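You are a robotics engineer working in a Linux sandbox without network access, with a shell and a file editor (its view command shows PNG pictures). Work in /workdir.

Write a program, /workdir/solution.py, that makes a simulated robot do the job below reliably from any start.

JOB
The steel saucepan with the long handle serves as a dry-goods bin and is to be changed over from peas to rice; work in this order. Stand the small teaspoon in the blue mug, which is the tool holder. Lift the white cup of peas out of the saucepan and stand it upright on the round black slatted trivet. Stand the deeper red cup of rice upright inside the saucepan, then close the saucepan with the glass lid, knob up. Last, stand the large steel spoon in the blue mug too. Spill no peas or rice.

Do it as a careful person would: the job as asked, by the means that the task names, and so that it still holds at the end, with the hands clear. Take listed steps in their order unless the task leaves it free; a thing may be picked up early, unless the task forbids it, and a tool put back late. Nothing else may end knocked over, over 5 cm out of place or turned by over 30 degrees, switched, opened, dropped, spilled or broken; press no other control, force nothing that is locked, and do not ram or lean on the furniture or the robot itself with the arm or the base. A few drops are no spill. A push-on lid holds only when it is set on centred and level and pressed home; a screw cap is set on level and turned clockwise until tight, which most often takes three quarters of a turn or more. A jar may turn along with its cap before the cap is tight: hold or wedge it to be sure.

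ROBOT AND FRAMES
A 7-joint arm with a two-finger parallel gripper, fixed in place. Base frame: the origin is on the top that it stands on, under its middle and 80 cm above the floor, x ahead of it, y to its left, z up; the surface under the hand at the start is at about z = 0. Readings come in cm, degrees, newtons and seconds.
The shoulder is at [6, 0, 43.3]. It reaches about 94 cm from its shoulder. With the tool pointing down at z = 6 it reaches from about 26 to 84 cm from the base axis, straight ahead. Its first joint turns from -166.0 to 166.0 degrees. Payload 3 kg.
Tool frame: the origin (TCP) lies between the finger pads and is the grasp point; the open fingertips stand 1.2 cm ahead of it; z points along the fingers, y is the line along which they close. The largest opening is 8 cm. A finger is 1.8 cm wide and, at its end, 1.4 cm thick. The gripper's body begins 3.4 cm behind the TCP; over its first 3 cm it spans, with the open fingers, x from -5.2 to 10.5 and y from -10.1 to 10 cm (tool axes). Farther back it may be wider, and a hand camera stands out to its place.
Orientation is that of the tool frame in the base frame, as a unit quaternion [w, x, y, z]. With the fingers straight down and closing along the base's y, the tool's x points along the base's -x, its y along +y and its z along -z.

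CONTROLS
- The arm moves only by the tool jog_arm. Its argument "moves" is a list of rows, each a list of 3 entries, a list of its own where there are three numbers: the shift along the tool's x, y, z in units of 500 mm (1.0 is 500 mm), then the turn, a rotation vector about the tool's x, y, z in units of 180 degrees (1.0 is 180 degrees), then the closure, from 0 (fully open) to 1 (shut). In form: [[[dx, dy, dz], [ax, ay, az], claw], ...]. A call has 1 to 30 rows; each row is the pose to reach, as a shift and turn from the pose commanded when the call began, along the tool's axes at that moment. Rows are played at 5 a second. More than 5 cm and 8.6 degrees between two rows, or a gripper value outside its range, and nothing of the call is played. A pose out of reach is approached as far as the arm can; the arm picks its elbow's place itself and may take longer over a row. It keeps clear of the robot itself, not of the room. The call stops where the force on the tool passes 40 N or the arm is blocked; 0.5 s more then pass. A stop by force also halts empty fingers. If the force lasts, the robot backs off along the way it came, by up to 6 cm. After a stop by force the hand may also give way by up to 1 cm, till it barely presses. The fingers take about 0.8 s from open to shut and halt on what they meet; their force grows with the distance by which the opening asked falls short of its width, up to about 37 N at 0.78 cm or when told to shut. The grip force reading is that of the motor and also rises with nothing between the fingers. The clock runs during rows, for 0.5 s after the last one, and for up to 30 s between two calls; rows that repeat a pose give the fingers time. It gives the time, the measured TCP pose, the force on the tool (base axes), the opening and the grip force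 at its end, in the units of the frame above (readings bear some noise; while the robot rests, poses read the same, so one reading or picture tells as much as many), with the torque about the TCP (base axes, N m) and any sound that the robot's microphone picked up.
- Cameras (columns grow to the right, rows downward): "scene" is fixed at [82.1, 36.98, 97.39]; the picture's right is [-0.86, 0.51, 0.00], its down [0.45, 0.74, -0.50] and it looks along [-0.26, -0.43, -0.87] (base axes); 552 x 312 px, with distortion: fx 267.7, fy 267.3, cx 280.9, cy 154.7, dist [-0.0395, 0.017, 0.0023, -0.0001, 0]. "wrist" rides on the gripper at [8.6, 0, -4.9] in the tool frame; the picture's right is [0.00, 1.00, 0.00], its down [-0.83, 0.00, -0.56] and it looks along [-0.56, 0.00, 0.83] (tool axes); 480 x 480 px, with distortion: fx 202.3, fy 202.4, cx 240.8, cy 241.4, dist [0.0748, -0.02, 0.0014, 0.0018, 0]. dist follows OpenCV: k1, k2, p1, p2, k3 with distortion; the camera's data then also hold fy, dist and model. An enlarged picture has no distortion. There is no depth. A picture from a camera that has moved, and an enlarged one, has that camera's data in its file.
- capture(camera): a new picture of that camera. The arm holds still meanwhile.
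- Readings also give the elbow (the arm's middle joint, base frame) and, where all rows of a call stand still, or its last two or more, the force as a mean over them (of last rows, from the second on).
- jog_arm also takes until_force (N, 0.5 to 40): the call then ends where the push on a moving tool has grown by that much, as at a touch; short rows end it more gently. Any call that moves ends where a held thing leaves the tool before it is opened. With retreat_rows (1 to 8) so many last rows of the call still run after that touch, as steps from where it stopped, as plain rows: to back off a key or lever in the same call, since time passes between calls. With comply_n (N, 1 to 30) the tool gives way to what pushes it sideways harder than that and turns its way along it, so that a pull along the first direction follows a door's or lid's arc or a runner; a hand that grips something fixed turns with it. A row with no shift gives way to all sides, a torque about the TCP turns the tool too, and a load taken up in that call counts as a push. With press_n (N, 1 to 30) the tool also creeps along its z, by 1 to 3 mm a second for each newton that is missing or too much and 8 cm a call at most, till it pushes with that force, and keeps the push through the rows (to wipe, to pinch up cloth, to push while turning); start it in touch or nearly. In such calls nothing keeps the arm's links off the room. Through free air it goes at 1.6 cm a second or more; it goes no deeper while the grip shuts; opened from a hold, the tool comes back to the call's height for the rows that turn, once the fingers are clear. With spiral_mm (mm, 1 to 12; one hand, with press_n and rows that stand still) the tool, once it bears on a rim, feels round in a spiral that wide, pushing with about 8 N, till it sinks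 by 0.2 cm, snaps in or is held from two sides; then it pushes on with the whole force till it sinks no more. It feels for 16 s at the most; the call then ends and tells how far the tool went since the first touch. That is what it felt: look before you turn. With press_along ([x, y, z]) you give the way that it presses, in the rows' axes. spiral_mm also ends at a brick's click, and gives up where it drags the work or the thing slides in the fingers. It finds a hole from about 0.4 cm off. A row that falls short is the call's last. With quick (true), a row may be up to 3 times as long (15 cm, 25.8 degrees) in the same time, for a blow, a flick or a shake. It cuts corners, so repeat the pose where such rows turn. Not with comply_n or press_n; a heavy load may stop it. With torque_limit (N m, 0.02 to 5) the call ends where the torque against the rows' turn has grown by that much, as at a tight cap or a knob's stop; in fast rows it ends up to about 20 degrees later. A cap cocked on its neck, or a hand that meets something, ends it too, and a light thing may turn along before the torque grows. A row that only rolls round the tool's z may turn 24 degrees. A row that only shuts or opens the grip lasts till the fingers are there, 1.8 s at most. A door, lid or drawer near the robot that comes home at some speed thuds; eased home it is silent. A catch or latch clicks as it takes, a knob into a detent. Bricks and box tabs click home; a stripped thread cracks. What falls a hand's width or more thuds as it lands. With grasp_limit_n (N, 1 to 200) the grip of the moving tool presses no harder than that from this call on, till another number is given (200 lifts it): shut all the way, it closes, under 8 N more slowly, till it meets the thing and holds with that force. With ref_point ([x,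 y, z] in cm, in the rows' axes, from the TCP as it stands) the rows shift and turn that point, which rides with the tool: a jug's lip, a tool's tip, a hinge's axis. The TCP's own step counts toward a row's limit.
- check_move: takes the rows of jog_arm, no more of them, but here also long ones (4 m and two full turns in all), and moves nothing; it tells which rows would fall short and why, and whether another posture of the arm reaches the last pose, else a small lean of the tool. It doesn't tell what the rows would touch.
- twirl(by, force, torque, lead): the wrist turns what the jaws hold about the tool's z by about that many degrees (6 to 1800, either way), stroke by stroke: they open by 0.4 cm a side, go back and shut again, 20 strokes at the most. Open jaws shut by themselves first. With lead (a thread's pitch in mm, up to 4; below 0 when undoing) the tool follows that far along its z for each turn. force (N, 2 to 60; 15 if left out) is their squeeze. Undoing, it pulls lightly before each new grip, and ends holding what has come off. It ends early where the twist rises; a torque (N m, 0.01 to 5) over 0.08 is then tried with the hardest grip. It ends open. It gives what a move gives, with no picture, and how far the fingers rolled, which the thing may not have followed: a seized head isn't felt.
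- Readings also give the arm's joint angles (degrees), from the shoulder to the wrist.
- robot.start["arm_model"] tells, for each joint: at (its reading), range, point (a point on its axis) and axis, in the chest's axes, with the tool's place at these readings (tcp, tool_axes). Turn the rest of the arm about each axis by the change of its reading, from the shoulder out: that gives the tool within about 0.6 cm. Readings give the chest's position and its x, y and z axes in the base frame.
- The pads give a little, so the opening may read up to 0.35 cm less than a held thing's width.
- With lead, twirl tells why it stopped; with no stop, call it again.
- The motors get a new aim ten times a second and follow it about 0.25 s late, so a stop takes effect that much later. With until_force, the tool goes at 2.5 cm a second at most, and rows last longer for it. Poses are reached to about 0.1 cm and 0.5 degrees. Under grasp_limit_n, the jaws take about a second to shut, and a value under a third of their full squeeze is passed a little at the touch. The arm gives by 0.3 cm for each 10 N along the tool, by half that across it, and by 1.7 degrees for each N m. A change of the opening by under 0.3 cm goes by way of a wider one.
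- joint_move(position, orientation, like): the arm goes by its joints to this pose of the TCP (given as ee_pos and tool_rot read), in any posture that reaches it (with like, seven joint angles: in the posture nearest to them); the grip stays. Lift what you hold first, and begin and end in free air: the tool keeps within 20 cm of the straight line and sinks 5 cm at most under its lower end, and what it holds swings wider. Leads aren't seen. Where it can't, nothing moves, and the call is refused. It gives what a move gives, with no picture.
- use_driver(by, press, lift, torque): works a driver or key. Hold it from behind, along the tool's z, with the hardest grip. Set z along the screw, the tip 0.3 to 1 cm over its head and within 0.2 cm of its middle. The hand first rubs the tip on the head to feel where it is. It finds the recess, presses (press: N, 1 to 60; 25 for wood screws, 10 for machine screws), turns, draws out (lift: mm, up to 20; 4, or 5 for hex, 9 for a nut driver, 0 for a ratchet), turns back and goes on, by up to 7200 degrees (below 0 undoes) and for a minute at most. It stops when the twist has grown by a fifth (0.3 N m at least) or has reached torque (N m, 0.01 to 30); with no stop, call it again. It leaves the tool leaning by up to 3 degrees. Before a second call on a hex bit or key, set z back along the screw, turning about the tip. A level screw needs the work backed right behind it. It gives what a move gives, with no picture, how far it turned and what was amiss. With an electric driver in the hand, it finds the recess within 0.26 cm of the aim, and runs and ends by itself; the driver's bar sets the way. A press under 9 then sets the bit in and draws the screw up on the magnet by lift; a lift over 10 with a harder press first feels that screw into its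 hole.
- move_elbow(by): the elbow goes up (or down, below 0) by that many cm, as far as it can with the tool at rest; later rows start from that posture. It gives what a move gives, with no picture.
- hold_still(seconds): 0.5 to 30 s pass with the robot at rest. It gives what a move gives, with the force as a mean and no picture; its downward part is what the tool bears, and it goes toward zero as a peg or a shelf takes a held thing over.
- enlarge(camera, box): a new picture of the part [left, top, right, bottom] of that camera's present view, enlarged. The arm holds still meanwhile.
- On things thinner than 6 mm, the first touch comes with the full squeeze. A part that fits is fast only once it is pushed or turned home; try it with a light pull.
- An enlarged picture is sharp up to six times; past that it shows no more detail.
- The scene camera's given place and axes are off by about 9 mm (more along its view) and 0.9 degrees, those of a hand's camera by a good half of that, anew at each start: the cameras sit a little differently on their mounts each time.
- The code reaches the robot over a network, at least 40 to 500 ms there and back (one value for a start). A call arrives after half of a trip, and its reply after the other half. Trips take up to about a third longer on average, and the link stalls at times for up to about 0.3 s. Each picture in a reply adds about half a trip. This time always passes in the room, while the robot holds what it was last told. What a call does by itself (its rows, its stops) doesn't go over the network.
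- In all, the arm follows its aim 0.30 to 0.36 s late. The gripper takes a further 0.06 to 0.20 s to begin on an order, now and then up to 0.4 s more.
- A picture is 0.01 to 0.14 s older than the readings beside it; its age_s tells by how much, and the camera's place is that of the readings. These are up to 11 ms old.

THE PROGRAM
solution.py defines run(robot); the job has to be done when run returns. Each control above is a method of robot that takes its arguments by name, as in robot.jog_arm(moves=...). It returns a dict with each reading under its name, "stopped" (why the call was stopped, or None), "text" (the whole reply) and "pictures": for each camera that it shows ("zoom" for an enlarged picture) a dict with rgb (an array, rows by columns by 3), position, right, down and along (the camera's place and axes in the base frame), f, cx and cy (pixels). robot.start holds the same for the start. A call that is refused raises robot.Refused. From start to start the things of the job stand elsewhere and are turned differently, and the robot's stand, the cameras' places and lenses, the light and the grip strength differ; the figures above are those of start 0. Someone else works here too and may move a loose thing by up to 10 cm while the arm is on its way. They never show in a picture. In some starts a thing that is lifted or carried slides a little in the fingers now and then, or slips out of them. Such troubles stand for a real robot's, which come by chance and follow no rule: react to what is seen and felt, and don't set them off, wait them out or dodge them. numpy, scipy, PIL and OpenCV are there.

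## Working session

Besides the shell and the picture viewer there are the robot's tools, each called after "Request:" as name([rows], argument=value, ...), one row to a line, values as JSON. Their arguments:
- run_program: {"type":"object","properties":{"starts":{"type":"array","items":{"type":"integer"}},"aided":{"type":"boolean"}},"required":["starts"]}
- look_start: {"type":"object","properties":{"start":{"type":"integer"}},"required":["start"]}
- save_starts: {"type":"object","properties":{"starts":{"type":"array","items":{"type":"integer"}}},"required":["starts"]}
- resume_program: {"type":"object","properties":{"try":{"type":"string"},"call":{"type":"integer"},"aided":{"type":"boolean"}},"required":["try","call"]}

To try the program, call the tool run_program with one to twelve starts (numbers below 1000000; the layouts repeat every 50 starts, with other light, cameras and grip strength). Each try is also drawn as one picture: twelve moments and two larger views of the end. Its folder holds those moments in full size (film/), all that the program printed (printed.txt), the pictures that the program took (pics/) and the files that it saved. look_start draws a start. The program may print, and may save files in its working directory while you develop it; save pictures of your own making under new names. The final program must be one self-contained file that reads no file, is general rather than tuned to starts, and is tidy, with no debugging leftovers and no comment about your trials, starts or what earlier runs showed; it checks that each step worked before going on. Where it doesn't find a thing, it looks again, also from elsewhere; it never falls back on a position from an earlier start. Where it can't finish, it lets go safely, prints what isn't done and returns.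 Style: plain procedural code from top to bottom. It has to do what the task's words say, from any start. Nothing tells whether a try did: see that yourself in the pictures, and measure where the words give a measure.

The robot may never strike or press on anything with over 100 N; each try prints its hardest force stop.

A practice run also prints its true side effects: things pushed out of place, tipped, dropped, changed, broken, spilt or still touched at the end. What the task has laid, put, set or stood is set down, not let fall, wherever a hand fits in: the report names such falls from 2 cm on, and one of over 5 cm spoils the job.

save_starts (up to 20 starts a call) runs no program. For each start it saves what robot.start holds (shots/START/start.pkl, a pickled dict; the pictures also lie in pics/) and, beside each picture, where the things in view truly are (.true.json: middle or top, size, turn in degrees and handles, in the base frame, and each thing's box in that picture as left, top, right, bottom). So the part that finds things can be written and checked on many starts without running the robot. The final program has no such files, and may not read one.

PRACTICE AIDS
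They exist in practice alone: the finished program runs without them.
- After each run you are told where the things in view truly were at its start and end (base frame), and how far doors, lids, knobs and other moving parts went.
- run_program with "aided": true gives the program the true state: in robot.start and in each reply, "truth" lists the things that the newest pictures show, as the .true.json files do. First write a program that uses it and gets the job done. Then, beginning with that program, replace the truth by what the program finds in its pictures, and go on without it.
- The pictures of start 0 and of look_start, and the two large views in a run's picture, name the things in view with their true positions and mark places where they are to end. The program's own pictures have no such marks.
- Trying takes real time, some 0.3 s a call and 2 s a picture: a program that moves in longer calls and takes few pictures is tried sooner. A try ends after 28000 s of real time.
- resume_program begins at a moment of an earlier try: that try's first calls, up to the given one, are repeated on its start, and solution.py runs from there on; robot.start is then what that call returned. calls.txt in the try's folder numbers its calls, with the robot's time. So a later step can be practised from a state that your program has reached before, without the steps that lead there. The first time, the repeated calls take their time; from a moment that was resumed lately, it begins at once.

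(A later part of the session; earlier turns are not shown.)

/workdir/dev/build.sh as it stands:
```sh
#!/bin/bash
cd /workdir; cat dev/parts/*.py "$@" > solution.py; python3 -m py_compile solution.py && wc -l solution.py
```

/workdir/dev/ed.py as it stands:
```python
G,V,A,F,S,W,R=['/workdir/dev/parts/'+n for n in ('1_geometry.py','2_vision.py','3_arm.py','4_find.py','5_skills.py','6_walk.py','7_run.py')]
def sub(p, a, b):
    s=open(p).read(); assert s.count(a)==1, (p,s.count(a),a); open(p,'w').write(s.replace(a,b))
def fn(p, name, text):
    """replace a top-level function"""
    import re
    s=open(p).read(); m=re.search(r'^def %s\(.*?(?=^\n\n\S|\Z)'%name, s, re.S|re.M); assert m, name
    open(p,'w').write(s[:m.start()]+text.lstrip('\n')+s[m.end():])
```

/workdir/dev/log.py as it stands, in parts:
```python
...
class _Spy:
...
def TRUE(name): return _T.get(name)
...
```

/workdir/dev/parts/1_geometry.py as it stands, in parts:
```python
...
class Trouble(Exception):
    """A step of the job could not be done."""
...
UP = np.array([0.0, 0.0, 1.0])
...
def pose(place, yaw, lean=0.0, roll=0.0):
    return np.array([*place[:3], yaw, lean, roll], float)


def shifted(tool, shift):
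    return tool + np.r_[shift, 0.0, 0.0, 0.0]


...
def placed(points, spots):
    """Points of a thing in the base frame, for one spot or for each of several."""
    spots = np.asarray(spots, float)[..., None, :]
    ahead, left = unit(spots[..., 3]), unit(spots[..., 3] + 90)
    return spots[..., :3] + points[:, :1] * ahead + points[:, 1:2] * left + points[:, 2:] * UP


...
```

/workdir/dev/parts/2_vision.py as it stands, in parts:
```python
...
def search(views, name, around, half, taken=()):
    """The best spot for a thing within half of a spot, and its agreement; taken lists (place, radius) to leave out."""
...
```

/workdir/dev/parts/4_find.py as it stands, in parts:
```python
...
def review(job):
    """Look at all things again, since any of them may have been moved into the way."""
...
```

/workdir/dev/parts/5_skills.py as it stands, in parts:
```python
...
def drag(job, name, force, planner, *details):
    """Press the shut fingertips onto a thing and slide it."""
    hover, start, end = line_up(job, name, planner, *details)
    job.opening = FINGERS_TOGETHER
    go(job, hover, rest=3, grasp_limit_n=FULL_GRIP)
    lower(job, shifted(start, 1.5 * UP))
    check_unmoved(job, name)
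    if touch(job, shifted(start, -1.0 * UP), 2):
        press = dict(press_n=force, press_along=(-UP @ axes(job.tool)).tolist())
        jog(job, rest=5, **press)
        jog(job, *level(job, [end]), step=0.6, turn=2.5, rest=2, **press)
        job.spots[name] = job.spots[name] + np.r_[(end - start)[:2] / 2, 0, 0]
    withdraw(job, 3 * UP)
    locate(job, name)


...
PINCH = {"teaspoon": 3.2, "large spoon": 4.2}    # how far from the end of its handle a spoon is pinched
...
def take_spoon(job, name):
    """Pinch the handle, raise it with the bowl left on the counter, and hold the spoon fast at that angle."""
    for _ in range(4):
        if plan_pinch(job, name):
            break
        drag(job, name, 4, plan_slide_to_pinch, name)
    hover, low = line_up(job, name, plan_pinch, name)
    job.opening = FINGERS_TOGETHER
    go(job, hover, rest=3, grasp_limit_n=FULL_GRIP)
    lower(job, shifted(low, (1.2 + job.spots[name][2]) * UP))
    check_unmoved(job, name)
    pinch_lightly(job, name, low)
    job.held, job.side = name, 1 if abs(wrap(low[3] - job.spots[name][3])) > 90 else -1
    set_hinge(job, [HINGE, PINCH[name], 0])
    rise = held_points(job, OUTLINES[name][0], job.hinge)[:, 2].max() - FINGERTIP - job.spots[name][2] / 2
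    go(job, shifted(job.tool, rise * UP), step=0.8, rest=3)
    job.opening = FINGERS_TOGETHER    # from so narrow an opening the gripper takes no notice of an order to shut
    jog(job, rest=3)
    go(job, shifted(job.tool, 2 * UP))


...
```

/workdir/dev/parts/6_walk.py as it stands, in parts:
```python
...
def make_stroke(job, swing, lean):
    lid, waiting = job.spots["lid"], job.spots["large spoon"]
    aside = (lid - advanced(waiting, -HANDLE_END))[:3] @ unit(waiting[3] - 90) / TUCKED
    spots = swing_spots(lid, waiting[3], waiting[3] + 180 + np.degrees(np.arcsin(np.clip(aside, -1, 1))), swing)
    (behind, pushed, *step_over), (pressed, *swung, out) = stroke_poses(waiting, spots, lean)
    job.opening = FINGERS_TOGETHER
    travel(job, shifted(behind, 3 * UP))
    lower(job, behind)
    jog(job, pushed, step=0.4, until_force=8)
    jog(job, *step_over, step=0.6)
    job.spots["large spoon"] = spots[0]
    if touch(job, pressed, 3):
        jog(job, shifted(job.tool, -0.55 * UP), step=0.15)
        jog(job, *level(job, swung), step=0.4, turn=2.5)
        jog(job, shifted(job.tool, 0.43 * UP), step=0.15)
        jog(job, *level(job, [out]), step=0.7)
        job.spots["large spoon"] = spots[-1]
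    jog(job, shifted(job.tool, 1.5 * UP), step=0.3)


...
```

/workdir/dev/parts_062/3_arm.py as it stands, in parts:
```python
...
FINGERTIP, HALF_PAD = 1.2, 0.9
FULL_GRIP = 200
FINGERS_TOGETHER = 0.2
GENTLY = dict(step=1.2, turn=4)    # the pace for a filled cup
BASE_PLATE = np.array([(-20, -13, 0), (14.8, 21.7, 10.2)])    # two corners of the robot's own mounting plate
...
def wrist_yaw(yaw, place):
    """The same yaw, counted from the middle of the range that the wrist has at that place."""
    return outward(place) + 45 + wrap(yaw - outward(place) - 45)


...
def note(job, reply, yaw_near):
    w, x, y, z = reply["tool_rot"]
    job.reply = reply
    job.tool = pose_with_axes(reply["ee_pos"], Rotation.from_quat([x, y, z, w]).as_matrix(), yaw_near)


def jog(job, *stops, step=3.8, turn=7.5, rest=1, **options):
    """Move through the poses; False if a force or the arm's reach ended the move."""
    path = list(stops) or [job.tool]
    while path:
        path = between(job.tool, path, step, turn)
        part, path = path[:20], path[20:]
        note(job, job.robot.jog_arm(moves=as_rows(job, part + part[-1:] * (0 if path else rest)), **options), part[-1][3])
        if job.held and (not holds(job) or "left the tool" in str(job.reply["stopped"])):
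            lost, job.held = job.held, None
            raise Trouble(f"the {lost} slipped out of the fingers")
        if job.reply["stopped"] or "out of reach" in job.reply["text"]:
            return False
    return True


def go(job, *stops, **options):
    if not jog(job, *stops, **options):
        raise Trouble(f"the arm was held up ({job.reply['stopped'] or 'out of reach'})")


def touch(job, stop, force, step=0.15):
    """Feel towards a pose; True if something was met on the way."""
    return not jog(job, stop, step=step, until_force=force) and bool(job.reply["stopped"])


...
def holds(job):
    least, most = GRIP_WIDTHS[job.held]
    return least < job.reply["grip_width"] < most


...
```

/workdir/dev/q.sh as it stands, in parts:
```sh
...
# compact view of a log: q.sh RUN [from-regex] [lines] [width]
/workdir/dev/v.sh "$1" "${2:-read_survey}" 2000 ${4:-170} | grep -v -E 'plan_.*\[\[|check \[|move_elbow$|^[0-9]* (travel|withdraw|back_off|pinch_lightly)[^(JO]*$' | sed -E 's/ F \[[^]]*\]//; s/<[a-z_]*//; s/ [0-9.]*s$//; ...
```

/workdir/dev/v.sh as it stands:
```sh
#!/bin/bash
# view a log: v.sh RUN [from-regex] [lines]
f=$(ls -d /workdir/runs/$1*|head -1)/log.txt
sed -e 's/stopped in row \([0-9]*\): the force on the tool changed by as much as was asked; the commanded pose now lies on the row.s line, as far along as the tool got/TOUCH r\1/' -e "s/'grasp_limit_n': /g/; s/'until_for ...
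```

```bash
cd /workdir; python3 - <<'E'
import sys; sys.path.insert(0,'dev')
from ed import *
sub(A,'''        if job.held and (not holds(job) or "left the tool" in str(job.reply["stopped"])):
            lost, job.held = job.held, None
            raise Trouble(f"the {lost} slipped out of the fingers")
        if job.reply["stopped"] or "out of reach" in job.reply["text"]:
''','''        if job.held and not holds(job):
            lost, job.held = job.held, None
            raise Trouble(f"the {lost} slipped out of the fingers")
        if "left the tool" in str(job.reply["stopped"]):    # it is still there, and has only shifted
            path = part[1 + np.linalg.norm(part - job.tool, axis=1).argmin():] + path
        elif job.reply["stopped"] or "out of reach" in job.reply["text"]:
''')
sub(A,'''    return least < job.reply["grip_width"] < most
''','''    return least < job.reply["grip_width"] < most and job.reply["finger_force"] > 0.45
''')
sub(A,"FINGERS_TOGETHER = 0.2\n","")
sub(S,"job.opening = FINGERS_TOGETHER    # from so narrow an opening the gripper takes no notice of an order to shut","job.opening = 0.2    # from so narrow an opening the gripper takes no notice of an order to shut all the way")
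for p in (S,W):
    s=open(p).read().replace('FINGERS_TOGETHER','0.0'); open(p,'w').write(s)
sub(W,"-0.55 * UP","-0.8 * UP"); sub(W,"0.43 * UP","0.68 * UP")
E
dev/build.sh dev/log.py; dev/v.sh 063_start28 read_survey 2000 200 | grep -n -B6 -A3 "back_off" | sed -n '20,60p' | grep -v plan_ | sed -E 's/ F \[[^]]*\]//'; grep -h 'left the tool' runs/05[0-9]*/log.txt runs/06*/log.txt | sed -E 's/stopped in row.*measured one//; s/F \[[^]]*\]//' | cut -c1-170 | head -30
```

```text
1368 solution.py
305:278 back_off {g200} [84.66,6.35,15.02] w 7.96 
79 travel<line_up  [69.55, -1.9, 23.3]  w 0.17     ['heard: thud'] teaspoon([59.1,-2.0,0.8],81.0,176) spoon([58.1,5.0,0.9],73.0,17)
342 travel<line_up  [79.9, -6.99, 22.11]  w 0.0 f28.1     saucepanlid([87.0,2.2,2.9],65.0,0)
395 travel<line_up  [74.74, -9.23, 35.3]  w 0.08     ['heard: thud'] spoon([80.0,0.6,0.9],-180.0,17)
59 take_spoon<stand_spoon  [53.86, 57.52, 10.67]  w 0.7      teaspoon([54.8,58.5,0.7],-135.0,5)
267 pinch_lightly<take_spoon  [57.92, 2.73, 1.25]  w 5.28     
275 pinch_lightly<take_spoon  [57.92, 2.74, 1.25]  w 5.34     
292 take_spoon<walk_lid  [44.75, 5.45, 4.01]  w 3.3      spoon([52.5,9.2,0.9],-151.0,11)
367 pinch_lightly<take_spoon  [57.22, 11.58, 1.24]  w 1.21     
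402 take_spoon<walk_lid  [43.67, 6.49, 5.75]  w 3.47 f1.3     spoon([51.8,6.5,3.3],-180.0,16)
452 pinch_lightly<take_spoon  [43.1, 6.4, 1.24]  w 3.4      spoon([52.8,6.5,0.9],-179.0,0)
515 take_spoon<walk_lid  [44.18, 6.83, 4.11]  w 3.46 f0.6     spoon([52.5,6.7,2.4],179.0,11)
609 take_spoon<walk_lid  [44.89, 6.65, 2.94]  w 3.39 f1.2     spoon([53.0,9.1,1.7],-163.0,6)
24 <module><_run_code  [59.88, 5.11, 10.84]  w 2.76      spoon([67.1,4.0,0.9],169.0,4)
41 <module><_run_code  [58.27, 5.63, 1.95]  w 2.28      spoon([68.0,4.0,0.9],171.0,17)
76 <module><_run_code  [61.36, 5.0, 11.25]  w 2.69      spoon([68.4,3.1,0.9],164.0,13)
19 <module><_run_code  [57.08, 10.28, 9.55]  w 2.35      spoon([63.6,10.3,0.9],175.0,17)
96 <module><_run_code  [47.55, 4.35, 14.14]  w 2.24      spoon([53.3,1.2,0.9],150.0,17)
115 <module><_run_code  [47.13, 4.73, 3.62]  w 0.32      spoon([54.1,3.1,0.9],160.0,14)
65 pinch_lightly<take_spoon  [58.16, -0.02, 1.23]  w 1.15     
76 travel<line_up  [58.79, -4.47, 23.69]  w 0.17      teaspoon([44.2,-0.4,0.8],33.0,176)
187 pinch_lightly<take_spoon  [54.84, 2.15, 1.25]  w 1.51     
191 pinch_lightly<take_spoon  [54.84, 2.15, 1.25]  w 2.45 f0.5    
195 pinch_lightly<take_spoon  [54.84, 2.15, 1.25]  w 2.45     
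199 pinch_lightly<take_spoon  [54.84, 2.16, 1.25]  w 2.47     
70 travel<line_up  [49.53, -14.03, 19.77]  w 0.0 f21.5     cupofpeas([55.4,-18.2,4.6],-157.0,64)
281 pinch_lightly<take_spoon  [56.56, 0.55, 1.24]  w 1.87     
145 touch<lay_down {'until_force': 4} [57.3, 6.63, 12.64]  w 0.11      spoon([59.0,6.7,0.9],-179.0,17)
230 walk_lid<fetch_lid  [90.04, 2.72, 5.34]  w 0.01      saucepanlid([114.3,5.4,2.9],36.0,0) spoon([96.8,2.7,0.9],-175.0,17)
392 walk_lid<fetch_lid  [86.85, 5.41, 5.32]  w 0.02      spoon([94.1,3.9,0.9],176.0,4)
457 take_spoon<walk_lid  [69.7, 3.2, 14.38]  w 3.83      spoon([73.4,3.2,0.9],175.0,4)
```

```bash
cd /workdir; dev/v.sh 063_start28 '^26[0-9] ' 26 240 | grep -v -E 'move_elbow'
```

```text
261 travel<line_up [86.36,11.87,12.94] F [-0.8,0.1,0.9] w 0.24 
262 drag<walk_lid {g200} [86.25,11.94,12.93] F [1.5,0.3,-0.5] w 0.24 
263 lower<drag {u5} [86.31,11.92,4.37] F [0.0,0.2,-0.7] w 0.24 
 * search ('large spoon',[92.19,10.04,0.0,162.32],0.75) 1.4s
265 touch<drag {u2} [86.38,11.89,2.45] F [0.2,-0.7,1.0] w 0.21 TOUCH r16 
266 drag<walk_lid {p4} [86.4,11.97,2.43] F [-1.7,-0.4,3.3] w 0.21 
267 drag<walk_lid {p4} [90.18,7.16,2.38] F [-1.4,0.6,5.6] w 0.2 spoon([96.3,8.0,0.9],-173.0,0)
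268 withdraw<drag [90.1,7.18,4.98] F [0.1,0.7,-0.2] w 0.24 
269 withdraw<drag [89.95,7.09,13.06] F [-0.2,0.2,-0.3] w 8.0 
 * search ('large spoon',[96.1,8.0,0.0,187.43],0.73) 1.6s
 * search ('large spoon',[95.63,7.93,1.86,187.07],0.58) 1.6s
271 travel<watch [89.75,7.23,16.57] F [0.2,0.3,-1.2] w 8.0 
 * search ('lid',[114.17,2.82,0.0,0.0],0.78) 0.1s
 * search ('large spoon',[96.1,8.03,0.0,187.62],0.74) 1.5s
274 travel<make_stroke [84.53,6.59,4.75] F [-0.6,-0.4,-0.3] w 0.15 spoon([88.5,6.9,0.9],-173.0,0)
276 lower<make_stroke {u5} [84.45,6.47,2.9] F [1.1,0.8,2.6] w 0.14 TOUCH r2 spoon([88.6,6.9,0.9],-173.0,2)
277 back_off [84.49,6.36,9.05] F [0.3,0.3,0.5] w 0.15 spoon([88.6,6.9,0.9],-173.0,4)
278 back_off {g200} [84.66,6.35,15.02] F [0.0,0.1,-0.4] w 7.96 
 * plan_lid_drag None 0.0s
 * plan_knob_grasp None 0.0s
 * plan_stroke (35,-28,-21,6,34,array([112.8, 6.5, 0. ])) 1.0s
 * plan_slide [[90.0,7.2,2.9,187.6,-34.0,0.0],[87.0,4.0,2.9,157.6,-34.0,0.0]] 0.8s
 * plan_slide_to_wait [[90.0,7.2,2.9,187.6,-34.0,0.0],[87.0,4.0,2.9,157.6,-34.0,0.0]] 0.9s
280 travel<line_up [90.04,7.35,12.96] F [0.2,-0.4,0.4] w 7.96 
```

Request:
run_program(starts=[27,37], aided=true)

```text
start 27: the program ran to its end; ended at 1811 s after 877 calls; force stops 0; side effects: none; picture: runs/064_start27/film.png
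truly, at the start (base frame, cm): teaspoon middle [86.8, 5.8, 0.7], turned 171.0 degrees; mug middle [93.5, -19.2, 4.8], turned 3.0 degrees; cup of peas middle [77.0, -19.0, 4.3], turned 180.0 degrees; trivet middle [38.7, 2.1, 0.9], turned 62.0 degrees; cup of rice middle [62.1, -14.4, 4.3], turned 0.0 degrees; saucepan middle [77.0, -27.4, 4.9], turned -90.0 degrees; saucepan lid middle [116.6, 3.2, 2.9], turned 62.0 degrees; spoon middle [79.7, -0.1, 0.9], turned 180.0 degrees; skimmer middle [26.3, -38.5, 24.2], turned 149.0 degrees; aluminium pot middle [35.0, -41.5, 18.4], turned 180.0 degrees; quail egg middle [32.8, -46.3, 20.3], turned -171.0 degrees; quail egg middle [37.2, -40.8, 18.1], turned -32.0 degrees; quail egg middle [36.8, -45.9, 20.0], turned 25.0 degrees; quail egg middle [34.6, -44.6, 19.0], turned -111.0 degrees; quail egg middle [39.7, -42.7, 18.5], turned -31.0 degrees; quail egg middle [34.4, -41.9, 17.7], turned 29.0 degrees
truly, at the end (base frame, cm): teaspoon middle [89.7, -18.4, 7.0], turned -13.0 degrees; mug middle [93.5, -19.2, 4.8], turned 3.0 degrees; cup of peas middle [38.7, 2.2, 5.6], turned -162.0 degrees; trivet middle [38.7, 2.1, 0.9], turned 62.0 degrees; cup of rice middle [77.4, -18.7, 4.8], turned -153.0 degrees; saucepan middle [77.0, -27.4, 4.9], turned -90.0 degrees; saucepan lid middle [76.9, -19.2, 12.0], turned 65.0 degrees; spoon middle [89.2, -18.7, 9.2], turned -11.0 degrees; mortar middle [95.0, -38.0, 4.3], turned 180.0 degrees; garlic bulb middle [108.0, -21.0, 4.4], turned -160.0 degrees; carrot middle [118.0, -31.0, 3.4], turned -172.0 degrees; wooden board middle [118.0, -25.0, 0.9], turned -178.0 degrees; steel bowl middle [85.0, -52.0, 4.3], turned 180.0 degrees; peeled quail egg middle [108.8, -43.4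, 1.7], turned 0.0 degrees; peeled quail egg middle [108.8, -46.8, 1.7], turned -17.0 degrees; peeled quail egg middle [113.2, -43.3, 1.7], turned -162.0 degrees
truly, parts that move: left burner knob turns from 0 (shut) to 160 (open) degrees: 0 at the start, 0 to 0 on the way, 0 at the end; right pot cupboard door turns from 0 (shut) to 108 (open) degrees: 0 at the start, 0 to 0 on the way, 0 at the end; top counter unit drawer slides from 0 (shut) to 475 (open) mm: 0 at the start, 0 to 0 on the way, 0 at the end; right burner knob turns from 0 (shut) to 160 (open) degrees: 0 at the start, 0 to 0 on the way, 0 at the end; second counter unit drawer slides from 0 (shut) to 475 (open) mm: 0 at the start, 0 to 0 on the way, 0 at the end; left pot cupboard door turns from 0 (shut) to 108 (open) degrees: 0 at the start, 0 to 0 on the way, 0 at the end

start 37: the program ran to its end; ended at 1891 s after 860 calls; force stops 0; side effects: none; picture: runs/064_start37/film.png
truly, at the start (base frame, cm): teaspoon middle [81.8, 10.2, 0.7], turned -18.0 degrees; mug middle [93.4, -11.4, 4.8], turned 68.0 degrees; cup of peas middle [77.0, -19.0, 4.3], turned 180.0 degrees; trivet middle [50.4, 4.9, 0.9], turned 87.0 degrees; cup of rice middle [61.0, -13.0, 4.3], turned 180.0 degrees; saucepan middle [77.0, -27.4, 4.9], turned -90.0 degrees; saucepan lid middle [116.8, 0.0, 2.9], turned 160.0 degrees; spoon middle [79.7, -0.1, 0.9], turned 180.0 degrees; left burner knob middle [35.0, -19.0, 5.1], turned to 0.0 degrees (shut 0.0, open 160.0)
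truly, at the end (base frame, cm): teaspoon middle [90.0, -12.7, 7.4], turned -9.0 degrees; mug middle [93.4, -11.4, 4.8], turned 68.0 degrees; cup of peas middle [50.5, 4.8, 5.6], turned -150.0 degrees; trivet middle [50.4, 4.9, 0.9], turned 87.0 degrees; cup of rice middle [77.2, -19.1, 4.8], turned 28.0 degrees; saucepan middle [77.0, -27.4, 4.9], turned -90.0 degrees; saucepan lid middle [77.0, -19.1, 12.0], turned 115.0 degrees; spoon middle [90.2, -12.8, 9.5], turned -11.0 degrees; garlic bulb middle [108.0, -21.0, 4.4], turned -160.0 degrees; mortar middle [95.0, -38.0, 4.3], turned 180.0 degrees; carrot middle [118.0, -31.0, 3.4], turned -172.0 degrees; wooden board middle [118.0, -25.0, 0.9], turned -178.0 degrees
truly, parts that move: left burner knob turns from 0 (shut) to 160 (open) degrees: 0 at the start, 0 to 0 on the way, 0 at the end; right pot cupboard door turns from 0 (shut) to 108 (open) degrees: 0 at the start, 0 to 0 on the way, 0 at the end; top counter unit drawer slides from 0 (shut) to 475 (open) mm: 0 at the start, 0 to 0 on the way, 0 at the end; left pot cupboard door turns from 0 (shut) to 108 (open) degrees: 0 at the start, 0 to 0 on the way, 0 at the end
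Trouble: the teaspoon slipped out of the fingers.
Trouble: the hand finds no way to the teaspoon.
```

```bash
cd /workdir; dev/w.sh 064_start37 | cut -c1-150 | head -24; dev/v.sh 064_start37 read_survey 130 210 | grep -v -E 'plan_.*\[\[|move_elbow' | sed -E 's/ F \[[^]]*\]//; s/<[a-z_]*//; s/ [0-9.]*s$//' | head -90
```

```text
== /workdir/runs/064_start37
dr3 err L-0.1-0.1 S-0.1-0.1+1 (10,-15,-15,1,40 >116.9,2.,0.] | r8.93  t2/4 r8.91 t3/4 r9.01 h-1 => 116.7,1.8 d110.7
   !219 drag<walk_lid {p4} [90.43,2.93,2.19] F [-1.1,-0.8,4.0] w 0.02 f19.2 OOR spoon([96.4,1.6,0.9],166.0,4)
dr1 err L-0.0-0.1 S-0.1-0.0-0 (20,-15,-15,1,40 >116.2,3.8,0.] | r8.85  t1/4 r8.76 t1/3 r8.93 h2 => 116.3,3.7 d110.4
dr1 err L-0.0-0.0 S-0.1-0.1+0 (-30,15,-6,-22,40 >115.6,1.6,0.] | r9.00  t0/2 r8.68 t3/5 r9.10 h-20 => 115.6,1.8 d109.6
dr1 err L-0.1-0.1 S-0.0-0.1+1 (25,-15,-18,-3,34 >114.9,3.8,0.] | r9.08  t0/3 r8.90 t2/4 r9.05 h-2 => 114.9,3.8 d109.0
dr1 err L-0.0-0.1 S-0.0-0.1+1 (-45,15,-3,-18,40 >113.7,2.,0.] | r8.84  t2/4 r8.77 t3/5 r9.02 h-14 => 113.7,2.3 d107.7
dr1 err L-0.0-0.0 S-0.2-0.1+1 (40,-15,-18,-6,34 >112.5,4.1,0.] | r9.02  t1/4 r9.08 t2/4 r9.05 h-5 => 112.6,4.0 d106.7
dr1 err L-0.0-0.0 S-0.1-0.0+0 (-55,21,3,-15,34 >110.7,1.7,0.] | r9.02  t2/4 r9.04 t3/5 r9.18 h-12 => 110.6,2.0 d104.6
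dr1 err L+0.0-0.1 S-0.0-0.1+0 (-60,21,0,-18,25 >1.084e+02,-1.000e-01,0.000e+00] | r9.04  t0/3 r8.90 t2/4 r9.07 h-15 => 108.3,0.3 d102.3
dr1 err L-0.0-0.1 S-0.0-0.0+1 (35,-28,-24,2,25 >106.9,3.9,0.] | r8.79  t2/4 r8.79 t3/4 r8.83 h3 => 107.1,3.9 d101.2
dr1 err L-0.0-0.0 S-0.1-0.1+0 (-55,21,3,-15,25 >105.1,1.6,0.] | r9.06  t1/2 r9.06 t3/5 r9.01 h-13 => 105.2,1.8 d99.2
dr1 err L-0.0-0.1 S-0.0+0.0-0 (40,-21,-18,0,25 >103.7,4.4,0.] | r8.93  t0/2 r8.93 t3/5 r9.01 h3 => 103.9,4.4 d98.0
dr1 err L-0.0-0.1 S+0.0+0.0-0 (45,-21,-15,3,25 >102.1,6.7,0.] | r8.94  t1/3 r8.95 t3/4 r9.00 h4 => 102.2,6.6 d96.4
dr1 err L+0.0-0.1 S-0.0-0.0+0 (-40,15,0,-15,25 >101.2,4.7,0.] | r8.95  t2/4 r8.95 t3/6 r8.83 h-8 => 101.4,5.3 d95.5
dr2 err L-0.0-0.1 S-0.2-0.0+1 (45,-21,-12,7,25 >99.6,7.6,0.] | r9.00  t3/5 r9.07 t3/5 r8.96 h11 => 99.8,7.6 d94.1
dr1 err L-0.1-0.1 S-0.1-0.1+0 (-35,15,0,-16,25 >99.,5.5,0.] | r9.07  t2/5 r9.13 t3/6 r8.93 h-9 => 98.9,5.7 d93.1
dr1 err L-0.1-0.0 S-0.1-0.1+1 (45,-15,-12,0,25 >97.5,7.3,0.] | r9.06  t2/4 r9.00 t3/5 r8.99 h3 => 97.6,7.2 d91.9
dr1 err L+0.0-0.1 S-0.0-0.1-0 (-40,15,0,-15,25 >96.7,5.3,0.] | r8.81  t2/4 r8.89 t3/5 r8.90 h-11 => 96.6,5.4 d90.8
dr1 err L+0.0-0.1 S-0.1-0.0+1 (45,-15,-9,4,25 >95.3,7.,0.] | r9.05  t2/4 r9.19 t3/5 r9.13 h7 => 95.4,7.1 d89.7
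  no stroke
 * read_survey ([],[-0.42,0.43,0.26,-0.74,-0.26,0.22],[83.8,13.8,0.0,89.6])
18 travel [76.23,8.37,37.92] w 7.98 J[48,52,-58,72,23,81,-81] 
19 travel [78.25,11.22,27.86] w 7.98 J[47,60,-60,76,52,72,4] 
20 travel [78.4,11.24,11.24] w 7.98 J[43,74,-51,72,59,61,2] 
 * search ('teaspoon',[81.92,10.12,0.0,341.7],0.74)
 * search ('teaspoon',[82.87,9.81,1.38,341.88],0.56)
24 travel [78.31,11.37,11.16] w 7.98 
25 take_spoon {g200} [78.27,11.27,11.14] w 0.01 f17.4 
26 lower {u5} [78.29,11.38,2.39] w 0.01 f17.4 
 * search ('teaspoon',[83.72,1.82,0.0,201.75],0.38)
28 touch {u3} [78.28,11.39,1.87] w 0.01 f18.2 TOUCH r6 
29 pinch_lightly [78.26,11.37,2.53] w 0.01 f17.9 
30 pinch_lightly [78.26,11.37,2.53] w 2.09 
31 touch {u2} [78.3,11.31,1.24] w 2.09 TOUCH r11 
32 pinch_lightly [78.3,11.32,1.25] w 0.86 f1.7 
33 take_spoon [78.29,11.37,10.6] w 0.86 f1.5 teaspoon([80.1,10.8,5.9],-18.0,59)
34 take_spoon [78.29,11.37,10.59] w 0.22 teaspoon([76.6,12.0,0.7],-18.0,0)
35 back_off [78.3,11.42,16.55] w 0.22 
36 back_off {g200} [78.31,11.36,22.58] w 7.97 
39 travel [78.31,11.31,11.15] w 7.97 
 * search ('teaspoon',[76.77,11.92,0.0,341.94],0.65)
 * search ('teaspoon',[77.47,11.74,1.38,341.94],0.53)
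 * plan_pinch None
43 travel [76.88,10.25,32.04] w 7.97 
 * search ('teaspoon',[76.79,11.87,0.0,342.61],0.59)
 * search ('teaspoon',[77.04,11.74,1.38,341.7],0.6)
46 back_off {g200} [76.88,10.26,32.04] w 7.97 
 * plan_pinch None
48 travel [81.36,10.26,12.31] w 7.97 
 * search ('teaspoon',[76.72,11.94,0.0,341.5],0.65)
 * search ('teaspoon',[77.22,11.79,1.38,342.3],0.58)
52 travel [81.12,10.46,12.26] w 7.97 
53 drag {g200} [81.02,10.48,12.27] w 0.0 f18.9 
54 lower {u5} [81.11,10.57,3.63] w 0.0 f18.3 
 * search ('teaspoon',[76.79,11.97,0.0,341.93],0.69)
56 touch {u2} [81.08,10.51,2.29] w 0.0 f18.8 TOUCH r12 teaspoon([76.7,12.0,0.7],-18.0,2)
57 drag {p4} [81.12,10.51,2.26] w 0.0 f18.7 
58 drag {p4} [81.73,6.59,2.29] w 0.0 f18.5 teaspoon([77.3,8.0,0.8],-18.0,3)
59 withdraw [81.69,6.47,5.06] w 0.0 f18.6 teaspoon([77.2,8.0,0.7],-18.0,5)
60 withdraw [81.67,6.47,12.95] w 7.99 
 * search ('teaspoon',[77.35,7.92,0.0,341.5],0.73)
 * search ('teaspoon',[77.9,7.74,1.38,341.88],0.61)
64 travel [73.69,9.24,11.33] w 7.99 
 * search ('teaspoon',[77.4,7.92,0.0,341.5],0.73)
 * search ('teaspoon',[78.43,7.59,1.38,342.06],0.57)
68 travel [73.77,9.08,11.22] w 7.99 
69 take_spoon {g200} [73.79,9.13,11.12] w 0.02 f16.9 
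70 lower {u5} [73.83,9.13,2.42] w 0.02 f17.0 
 * search ('teaspoon',[76.1,-3.0,0.0,188.89],0.25)
72 touch {u3} [73.77,9.18,1.88] w 0.02 f16.9 TOUCH r6 
73 pinch_lightly [73.73,9.09,2.49] w 0.02 f16.9 
74 pinch_lightly [73.75,9.13,2.5] w 2.1 
75 touch {u2} [73.76,9.18,1.23] w 2.1 TOUCH r11 
76 pinch_lightly [73.76,9.18,1.23] w 0.89 f1.0 
77 pinch_lightly [73.76,9.18,1.23] w 1.83 
78 pinch_lightly [73.76,9.18,1.23] w 0.88 
79 pinch_lightly [73.76,9.18,1.23] w 1.91 
80 pinch_lightly [73.76,9.18,1.23] w 0.84 f0.5 
81 pinch_lightly [73.76,9.18,1.23] w 1.86 
82 pinch_lightly [73.76,9.18,1.23] w 0.81 f2.9 
83 take_spoon [73.77,9.13,10.6] w 0.82 f3.4 teaspoon([75.6,8.6,5.9],-17.0,59)
84 take_spoon [73.77,9.13,10.6] w 0.82 f3.1 
85 take_spoon [73.8,9.14,12.62] w 0.82 f3.1 teaspoon([74.2,9.1,7.2],-15.0,80)
87 travel [82.16,-2.4,23.66] w 0.82 f3.3 teaspoon([81.9,-4.1,18.4],-100.0,102)
88 travel [89.52,-12.55,23.65] w 0.82 f3.4 teaspoon([92.7,-13.1,19.3],-10.0,120)
 * search ('mug',[92.77,-13.14,0.0,68.0],0.66)
92 travel [89.63,-12.62,23.65] w 0.82 f2.8 
 * measure_hinge [80.4,3.25,0.5]
95 stand_spoon [89.7,-12.66,24.0] w 0.82 f2.8 teaspoon([91.1,-12.9,18.8],-10.0,99)
96 touch {u2} [89.73,-12.6,16.26] w 0.82 f3.1 teaspoon([91.2,-12.9,11.0],-13.0,99)
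97 touch {u2} [89.7,-12.54,12.74] w 0.82 f2.4 TOUCH r12 teaspoon([91.1,-12.8,7.8],-13.0,99)
 * search ('mug',[92.67,-13.16,0.0,68.0],0.67)
99 release {g200} [89.71,-12.54,12.78] w 3.02 teaspoon([90.0,-12.7,7.4],-9.0,109)
100 withdraw [88.18,-12.42,16.52] w 3.02 
101 withdraw [88.23,-12.4,24.46] w 7.98 
 * search ('teaspoon',[89.77,-8.79,0.0,214.25],0.36)
 * search ('teaspoon',[89.47,-8.94,1.38,212.93],0.34)
104 travel [80.8,-14.08,24.61] w 7.98 
105 travel [74.73,-16.26,24.36] w 7.98 
106 travel [73.19,-16.74,17.38] w 7.98 
 * search ('pea cup',[77.01,-19.18,0.5,0.0],0.81)
110 travel [73.11,-16.89,17.42] w 7.98 
111 take {g200} [73.11,-16.89,17.42] w 2.22 
112 lower {u5} [73.21,-16.91,7.4] w 2.22 
 * search ('pea cup',[77.01,-19.61,0.5,0.0],0.46)
114 grip {g200} [73.22,-16.9,7.41] w 0.46 f24.7 
115 take [73.12,-16.93,9.44] w 0.46 f24.1 cupofpeas([77.0,-19.1,6.3],180.0,1)
117 travel [63.29,-8.92,19.69] w 0.46 f23.9 cupofpeas([67.5,-10.4,16.5],-169.0,1)
118 travel [45.94,5.03,19.62] w 0.46 f24.3 cupofpeas([50.4,5.0,16.5],-151.0,0)
119 travel [46.06,5.03,13.66] w 0.46 f24.2 cupofpeas([50.5,5.0,10.5],-150.0,1)
```

```bash
cd /workdir; sed -n '33,36p' runs/064_start37/calls.txt | cut -c1-300; ls runs/064_start37; python3 - <<'E'
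import glob,re
for f in sorted(glob.glob('/workdir/runs/0[56]*/log.txt')):
    L=[l for l in open(f) if re.match(r'\d+ ',l)]
    for i,l in enumerate(L[:-3]):
        if ' pinch_lightly<' in l and ' take_spoon<stand' in L[i+1] and ' take_spoon<stand' in L[i+2]:
            g=lambda l:(re.search(r' w ([\d.]+) (f[\d.]+)?',l).groups())
            sp=re.search(r'(teaspoon|spoon)\(\[[^]]*\],[-\d.]+,(\d+)',L[i+1])
            k=i
            while 'pinch_lightly' in L[k]: k-=1
            print(f.split('/')[3],l.split()[0],sp and sp.groups(),'n',i-k,*[ '%s %s |'%g(x) for x in L[i:i+4]], 'FELL' if float(g(L[i+2])[0])<.4 else '')
E
```

```text
33 83.0 s jog_arm
34 85.2 s jog_arm
35 87.1 s jog_arm
36 88.6 s jog_arm
calls.txt
film
film.png
joints.txt
log.txt
pics
printed.txt
solution.pyTraceback (most recent call last):
  File "<stdin>", line 10, in <module>
  File "<stdin>", line 6, in <lambda>
AttributeError: 'NoneType' object has no attribute 'groups'
```

```bash
cd /workdir; cat > dev/tight.py <<'E'
import glob,re,sys
for f in sorted(glob.glob('/workdir/runs/%s*/log.txt'%sys.argv[1])):
    L=[l for l in open(f) if re.match(r'\d+ \w+<',l) and ' w ' in l]
    for i,l in enumerate(L[:-3]):
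        if ' pinch_lightly<' in l and ' take_spoon<stand' in L[i+1] and ' take_spoon<stand' in L[i+2]:
            g=lambda l:(re.search(r' w (-?[\d.]+) (f[\d.]+)?',l).groups())
            sp=re.search(r'(teaspoon|spoon)\(\[[^]]*\],[-\d.]+,(\d+)',L[i+1])
            k=i
            while 'pinch_lightly' in L[k]: k-=1
            print(f.split('/')[3][:3]+f.split('/')[3][9:],sp and sp.group(1)[:3]+sp.group(2),'n%d'%(i-k),*[ '%s %s|'%(a,b or 'F') for a,b in map(g,L[i:i+4])], 'FELL' if float(g(L[i+2])[0])<.4 else '')
E
python3 dev/tight.py '0[56]' | sort -k2,2.3 -k5,5V | awk '{print}' | column -c 200
```

```text
bash: column: command not found
```

```bash
cd /workdir; python3 dev/tight.py '0[56]' | sort -k2.1,2.3 -k5,5V
```

```text
0504 spo58 n5 1.18 f1.3| 1.18 f1.4| 1.05 F| 1.05 F| 
05615 spo59 n7 1.14 f1.3| 1.14 f1.7| 1.01 F| 1.01 F| 
05616 spo58 n9 1.15 f1.3| 1.15 F| 1.06 F| 1.06 F| 
05020 spo58 n7 1.16 f1.4| 1.16 f2.0| 1.07 F| 1.07 F| 
05821 spo58 n7 1.16 f1.4| 1.16 f1.4| 1.05 F| 1.05 F| 
05114 spo57 n9 1.19 f1.5| 1.2 f2.0| 1.07 F| 1.07 F| 
05625 spo58 n9 1.17 f1.5| 1.17 f2.0| 1.03 f27.7| 1.03 f28.1| 
05626 spo57 n7 1.15 f1.5| 1.15 f1.7| 1.04 F| 1.04 F| 
06437 spo57 n9 1.18 f1.5| 1.18 f1.8| 1.07 f22.4| 1.07 f23.2| 
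0504 spo58 n7 1.13 f1.6| 1.14 f2.3| 1.02 F| 1.02 F| 
05818 spo58 n11 1.16 f1.6| 1.16 f1.4| 1.06 f21.5| 1.06 f20.9| 
0553 spo58 n11 1.15 f1.7| 1.15 f1.8| 1.06 f29.2| 1.06 f29.1| 
05613 spo58 n9 1.16 f1.7| 1.16 f2.2| 1.04 F| 1.04 F| 
05825 spo59 n11 1.15 f1.7| 1.15 f1.9| 1.05 f28.0| 1.05 f28.2| 
0557 spo58 n9 1.13 f2.0| 1.13 f2.2| 1.07 f29.1| 1.07 f28.4| 
06132 spo59 n9 1.15 f2.0| 1.15 f2.2| 1.05 F| 1.05 F| 
06328 spo58 n9 1.18 f2.0| 1.18 f2.1| 1.05 F| 1.05 F| 
0558 spo58 n11 1.17 f2.2| 1.17 f3.3| 1.03 F| 1.03 F| 
06427 spo57 n9 1.16 f2.2| 1.16 f1.6| 1.11 F| 1.11 F| 
05617 spo58 n9 1.15 f2.3| 1.15 f1.6| 1.06 f24.2| 1.06 f24.0| 
05624 spo58 n9 1.16 f2.3| 1.16 f1.5| 1.06 f21.7| 1.06 f20.9| 
05814 spo58 n9 1.11 f2.3| 1.12 f3.3| 1.04 F| 1.04 F| 
0500 spo59 n9 1.15 f2.4| 1.16 f2.8| 1.05 F| 1.05 F| 
05510 spo58 n11 1.13 f2.4| 1.13 f2.5| 1.04 F| 1.04 F| 
0559 spo57 n9 1.15 f2.5| 1.15 f2.6| 1.03 F| 1.03 F| 
05611 spo58 n9 1.15 f2.5| 1.15 f1.9| 1.06 f28.8| 1.06 f28.8| 
05023 spo58 n9 1.16 f2.6| 1.17 f2.5| 1.08 F| 1.08 F| 
05622 spo57 n15 1.16 f2.6| 1.16 f2.2| 1.05 f28.2| 1.05 f28.5| 
05112 spo58 n13 1.15 f3.0| 1.16 f3.0| 1.06 F| 1.06 F| 
0506 spo58 n11 1.12 f3.4| 1.13 f3.4| 1.04 F| 1.04 F| 
0504 tea55 n5 0.88 f1.3| 0.88 f1.7| 0.76 F| 0.76 F| 
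0558 tea57 n5 0.89 f1.3| 0.89 f3.0| 0.76 F| 0.76 F| 
05611 tea59 n5 0.85 f1.3| 0.86 f1.3| 0.1 F| 7.99 F| FELL
05023 tea57 n7 0.86 f1.4| 0.86 f0.5| 0.74 f28.3| 0.74 f27.8| 
05127 tea57 n7 0.86 f1.4| 0.86 f2.0| 0.75 F| 0.75 F| 
0557 tea59 n7 0.87 f1.4| 0.88 f2.2| 0.78 f23.6| 0.78 f23.4| 
0559 tea0 n15 0.85 f1.4| 0.85 F| 0.11 F| 7.97 F| FELL
0506 tea58 n5 0.85 f1.5| 0.85 f1.6| 0.71 F| 0.71 F| 
05112 tea58 n5 0.86 f1.6| 0.86 f1.3| 0.78 F| 0.78 F| 
05613 tea59 n5 0.8 f1.6| 0.8 f1.5| 0.73 F| 0.73 F| 
05616 tea59 n7 0.87 f1.6| 0.87 f1.4| 0.74 f21.4| 0.74 f22.1| 
05618 tea59 n9 0.82 f1.6| 0.82 f2.4| 0.77 f17.3| 0.77 f17.5| 
05814 tea59 n11 0.85 f1.6| 0.85 f2.3| 0.74 F| 0.74 F| 
06328 tea57 n13 0.87 f1.6| 0.87 f2.3| 0.77 f24.6| 0.77 f24.7| 
05617 tea57 n7 0.85 f1.7| 0.86 f2.3| 0.75 f25.4| 0.75 f24.9| 
05821 tea58 n5 0.88 f1.7| 0.89 f1.5| 0.77 F| 0.77 F| 
06427 tea59 n5 0.87 f1.7| 0.88 f1.7| 0.78 F| 0.78 F| 
06437 tea59 n5 0.86 f1.7| 0.86 f1.5| 0.22 F| 7.97 F| FELL
05012 tea57 n5 0.85 f1.8| 0.86 f1.7| 0.77 F| 0.77 F| 
05615 tea59 n19 0.82 f1.8| 0.83 f2.6| 0.76 F| 0.76 F| 
05621 tea59 n7 0.85 f1.8| 0.85 f1.4| 0.74 F| 0.74 F| 
06132 tea57 n5 0.84 f1.8| 0.84 f2.3| 0.79 F| 0.79 F| 
0615 tea59 n5 0.85 f1.8| 0.85 f1.4| 0.14 F| 8.0 F| FELL
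06227 tea59 n5 0.87 f1.8| 0.87 f1.5| 0.78 F| 0.78 F| 
06227 tea60 n13 0.83 f1.9| 0.83 f1.7| 0.76 F| 0.76 F| 
0500 tea56 n5 0.85 f2.0| 0.85 f1.3| 0.74 f26.1| 0.74 f25.8| 
0504 tea124 n19 0.88 f2.0| 0.89 f2.8| 0.84 F| 0.84 F| 
05624 tea58 n9 0.84 f2.0| 0.85 f2.5| 0.78 f16.3| 0.78 f16.7| 
05818 tea58 n9 0.84 f2.1| 0.84 f1.7| 0.76 f21.9| 0.76 f22.3| 
05615 tea123 n5 0.9 f2.3| 0.9 f2.3| 0.83 F| 0.83 F| 
06327 tea58 n7 0.83 f2.3| 0.83 f3.0| 0.78 F| 0.78 F| 
05020 tea58 n7 0.84 f2.4| 0.84 f2.6| 0.75 F| 0.75 F| 
05114 tea59 n15 0.83 f2.4| 0.84 f2.8| 0.73 F| 0.73 F| 
05510 tea59 n9 0.85 f2.4| 0.85 f3.0| 0.74 F| 0.74 F| 
0559 tea58 n7 0.83 f2.6| 0.84 f3.4| 0.73 F| 0.73 F| 
05615 tea160 n7 0.81 f2.6| 0.83 f3.2| 0.77 F| 0.77 F| 
05825 tea59 n7 0.83 f2.7| 0.84 f2.9| 0.73 f28.8| 0.73 f29.7| 
0553 tea56 n9 0.87 f2.9| 0.88 f3.2| 0.88 f3.0| 0.88 f3.0| 
05625 tea59 n7 0.81 f2.9| 0.82 f2.9| 0.82 f3.2| 0.82 f2.9| 
06437 tea59 n11 0.81 f2.9| 0.82 f3.4| 0.82 f3.1| 0.82 f3.1| 
05626 tea60 n7 0.81 f3.0| 0.82 f3.6| 0.76 F| 0.76 F| 
0565 tea58 n7 0.84 f3.0| 0.84 f3.6| 0.73 F| 0.73 F| 
05611 tea59 n13 0.83 f3.3| 0.84 f3.2| 0.76 f21.1| 0.76 f20.9| 
05622 tea59 n9 0.86 f3.3| 0.87 f3.4| 0.87 f3.8| 0.86 f3.7| 
06228 tea58 n9 0.84 f3.3| 0.85 f3.5| 0.76 f24.5| 0.76 f25.1| 
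0515 tea57 n7 0.85 f3.5| 0.86 f4.1| 0.76 F| 0.76 F| 
0555 tea57 n9 0.83 f3.5| 0.84 f4.4| 0.77 F| 0.77 F| 
06327 tea58 n11 0.86 f3.7| 0.87 f4.1| 0.87 f4.6| 0.87 f3.9| 
06132 tea127 n15 0.88 f4.1| 0.88 f3.8| 0.88 f4.0| 0.88 f4.1| 
```

```bash
cd /workdir; cat > dev/t_tight.py <<'E'

def run(robot):
    robot = _Spy(robot)
    job = SimpleNamespace(robot=robot, mount=np.zeros(6), spots={}, in_mug=[], held=None, load=None, opening=8.)
    joints = robot.start["joint angles"]
    note(job, robot.start, joints[0] + joints[2] - joints[6])
    go(job, shifted(job.tool, (45 - job.tool[2]) * UP))
    go(job, pose([62, 0, 30], 0))
    robot.move_elbow(by=30); robot.capture(camera="wrist")
    name = "teaspoon"
    for trial in range(72):
        c, yaw, tilt = TRUE(name)
        if tilt > 30 or not 45 < c[0] < 76 or not -8 < c[1] < 10: L('END', c, yaw, tilt); break
        spot = np.r_[c[:2], 0, yaw]; job.spots[name] = spot
        place = placed(np.array([[PINCH[name] - 9.5 * .74, 0, FINGERTIP]]), spot)[0]
        low = pose(place, wrist_yaw(yaw, place))
        job.opening = 2.1
        jog(job, shifted(job.tool, 2 * UP), shifted(low, 3 * UP), shifted(low, 0.4 * UP), rest=2, grasp_limit_n=200)
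        touch(job, shifted(low, -0.6 * UP), 2)
        ask = (0.86, 0.83, 0.80, 0.77, 0.74, 0.71)[trial % 6]; variant = trial // 6 % 4
        job.opening = ask; jog(job, rest=3); f0, w0 = job.reply["finger_force"], job.reply["grip_width"]
        if f0 < 0.8: L('RES', variant, ask, w0, f0, 'none'); continue
        jog(job, shifted(job.tool, 9.3 * UP), step=0.8, rest=3); f1 = job.reply["finger_force"]; t1 = TRUE(name)[2]
        if variant == 0: job.opening = 0.2; jog(job, rest=3)
        if variant == 1: job.opening = 0.0; jog(job, rest=3)
        if variant == 2: job.opening = 0.4; jog(job, rest=3)
        if variant == 3: job.opening = 0.0; jog(job, rest=3, grasp_limit_n=25)
        f2, w2 = job.reply["finger_force"], job.reply["grip_width"]
        L('RES', variant, ask, w0, f0, 'raised', f1, t1, 'tight', w2, f2, TRUE(name)[2])
        if TRUE(name)[2] > 30:
            job.opening = 0.0; jog(job, rest=3, grasp_limit_n=1)
            jog(job, shifted(low, 0.4 * UP), step=0.8, until_force=10)
        job.opening = 2.1; jog(job, rest=3, grasp_limit_n=200)
E
dev/build.sh dev/log.py dev/t_tight.py
```

```text
1401 solution.py
```

Request:
run_program(starts=[0,16], aided=true)

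```text
start 0: the program ran to its end; ended at 354 s after 220 calls; force stops 72, the hardest at 62 N; side effects: saucepan is still touched; picture: runs/065_start0/film.png
truly, at the start (base frame, cm): teaspoon middle [70.4, -6.0, 0.7], turned -3.0 degrees; mug middle [83.8, -22.1, 4.8], turned -116.0 degrees; cup of peas middle [67.0, -19.0, 4.3], turned 180.0 degrees; trivet middle [28.8, 2.9, 0.9], turned -37.0 degrees; cup of rice middle [49.4, -23.4, 4.3], turned -65.0 degrees; saucepan middle [67.0, -27.3, 4.9], turned -90.0 degrees; saucepan lid middle [91.0, 5.1, 2.9], turned 97.0 degrees; spoon middle [65.5, 7.0, 0.9], turned 106.0 degrees; quail egg middle [29.7, -42.7, 18.5], turned -31.0 degrees; quail egg middle [26.8, -45.9, 20.0], turned 25.0 degrees; quail egg middle [27.2, -40.8, 18.1], turned -32.0 degrees; quail egg middle [29.0, -46.0, 18.0], turned -51.0 degrees; quail egg middle [27.1, -43.7, 17.5], turned -151.0 degrees; aluminium pot middle [25.0, -41.5, 18.4], turned -180.0 degrees; quail egg middle [24.6, -44.5, 19.0], turned -111.0 degrees; quail egg middle [24.4, -41.9, 17.7], turned 29.0 degrees
truly, at the end (base frame, cm): teaspoon middle [70.4, -6.0, 0.7], turned -3.0 degrees; mug middle [83.8, -22.1, 4.8], turned -116.0 degrees; cup of peas middle [69.5, -18.1, 4.3], turned 175.0 degrees; trivet middle [28.8, 2.9, 0.9], turned -37.0 degrees; cup of rice middle [49.4, -23.4, 4.3], turned -65.0 degrees; saucepan middle [68.8, -26.4, 4.9], turned -96.0 degrees; saucepan lid middle [91.0, 5.1, 2.9], turned 97.0 degrees; spoon middle [65.5, 7.0, 0.9], turned 106.0 degrees; garlic bulb middle [98.0, -21.0, 4.4], turned -160.0 degrees; mortar middle [85.0, -38.0, 4.3], turned 180.0 degrees; left burner knob middle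 [25.0, -18.9, 5.1], turned to 0.0 degrees (shut 0.0, open 160.0); right pot cupboard door middle [58.6, 9.1, -34.5], turned to 0.0 degrees (shut 0.0, open 108.0)
truly, parts that move: left burner knob turns from 0 (shut) to 160 (open) degrees: 0 at the start, 0 to 0 on the way, 0 at the end; right pot cupboard door turns from 0 (shut) to 108 (open) degrees: 0 at the start, 0 to 0 on the way, 0 at the end

start 16: the program ran to its end; ended at 701 s after 344 calls; force stops 37, the hardest at 44 N; side effects: trivet is still touched; picture: runs/065_start16/film.png
truly, at the start (base frame, cm): teaspoon middle [65.9, 4.9, 0.7], turned -11.0 degrees; mug middle [80.0, -22.8, 4.8], turned -90.0 degrees; cup of peas middle [62.0, -19.0, 4.3], turned 180.0 degrees; trivet middle [41.6, 3.0, 0.9], turned 24.0 degrees; cup of rice middle [46.5, -16.4, 4.3], turned -7.0 degrees; saucepan middle [62.0, -27.3, 4.9], turned -90.0 degrees; saucepan lid middle [94.4, 1.0, 2.9], turned -18.0 degrees; spoon middle [70.6, -3.6, 0.9], turned -12.0 degrees
truly, at the end (base frame, cm): teaspoon middle [51.9, 9.9, 0.7], turned -20.0 degrees; mug middle [80.0, -22.8, 4.8], turned -90.0 degrees; cup of peas middle [62.0, -19.0, 4.3], turned 180.0 degrees; trivet middle [41.8, 3.8, 0.9], turned 38.0 degrees; cup of rice middle [46.5, -16.4, 4.3], turned -7.0 degrees; saucepan middle [62.0, -27.3, 4.9], turned -90.0 degrees; saucepan lid middle [94.4, 1.0, 2.9], turned -18.0 degrees; spoon middle [70.6, -3.6, 0.9], turned -12.0 degrees; right pot cupboard door middle [53.6, 9.1, -34.5], turned to 0.0 degrees (shut 0.0, open 108.0); left burner knob middle [20.0, -18.9, 5.1], turned to 0.0 degrees (shut 0.0, open 160.0)
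truly, parts that move: left burner knob turns from 0 (shut) to 160 (open) degrees: 0 at the start, 0 to 0 on the way, 0 at the end; right pot cupboard door turns from 0 (shut) to 108 (open) degrees: 0 at the start, 0 to 0 on the way, 0 at the end
```

```bash
cd /workdir; grep -h -E '^(RES|END)' runs/065*/log.txt | grep -v none | sort -k2,2 -k3,3 | cut -c5-
```

```text
0 0.71 0.82 3.9 raised 5.0 58 tight 0.76 23.4 58
0 0.71 0.86 3.8 raised 4.5 56 tight 0.8 23.9 56
0 0.74 0.81 4.9 raised 4.3 19 tight 0.76 24.0 19
0 0.74 0.82 3.7 raised 3.3 57 tight 0.77 23.2 57
0 0.77 0.81 4.6 raised 4.5 19 tight 0.76 23.8 19
0 0.77 0.83 4.2 raised 4.6 59 tight 0.76 23.8 59
0 0.8 0.81 2.7 raised 2.8 57 tight 0.8 23.2 57
0 0.8 0.84 4.2 raised 4.5 58 tight 0.75 23.8 58
0 0.83 0.84 2.4 raised 2.7 59 tight 0.78 23.3 59
1 0.71 0.82 3.9 raised 4.3 59 tight 0.84 4.3 59
1 0.74 0.81 4.4 raised 4.3 20 tight 0.82 4.8 20
1 0.74 0.88 4.1 raised 5.5 58 tight 0.89 4.5 58
1 0.77 0.82 3.3 raised 4.1 58 tight 0.83 3.7 58
1 0.77 0.83 4.1 raised 3.9 58 tight 0.83 4.5 58
1 0.8 0.84 4.0 raised 3.9 59 tight 0.85 4.3 59
1 0.83 0.88 1.7 raised 2.8 57 tight 0.77 34.1 57
1 0.83 0.89 1.3 raised 1.3 59 tight 0.75 34.3 59
2 0.71 0.84 3.4 raised 0.0 0 tight 0.46 0.1 0
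2 0.74 0.8 4.4 raised 4.9 20 tight 0.74 23.5 20
2 0.77 0.84 5.0 raised 5.2 59 tight 0.76 24.0 59
2 0.8 0.83 3.7 raised 4.5 57 tight 0.78 15.7 57
2 0.83 0.84 2.7 raised 2.9 57 tight 0.76 22.2 57
3 0.71 0.82 4.6 raised 4.8 58 tight 0.79 23.8 58
3 0.74 0.85 3.9 raised 4.2 59 tight 0.76 23.7 59
3 0.77 0.82 4.9 raised 4.9 19 tight 0.75 24.3 19
3 0.8 0.82 3.8 raised 4.6 59 tight 0.73 23.6 59
3 0.83 0.84 2.6 raised 3.5 57 tight 0.77 22.7 57
```

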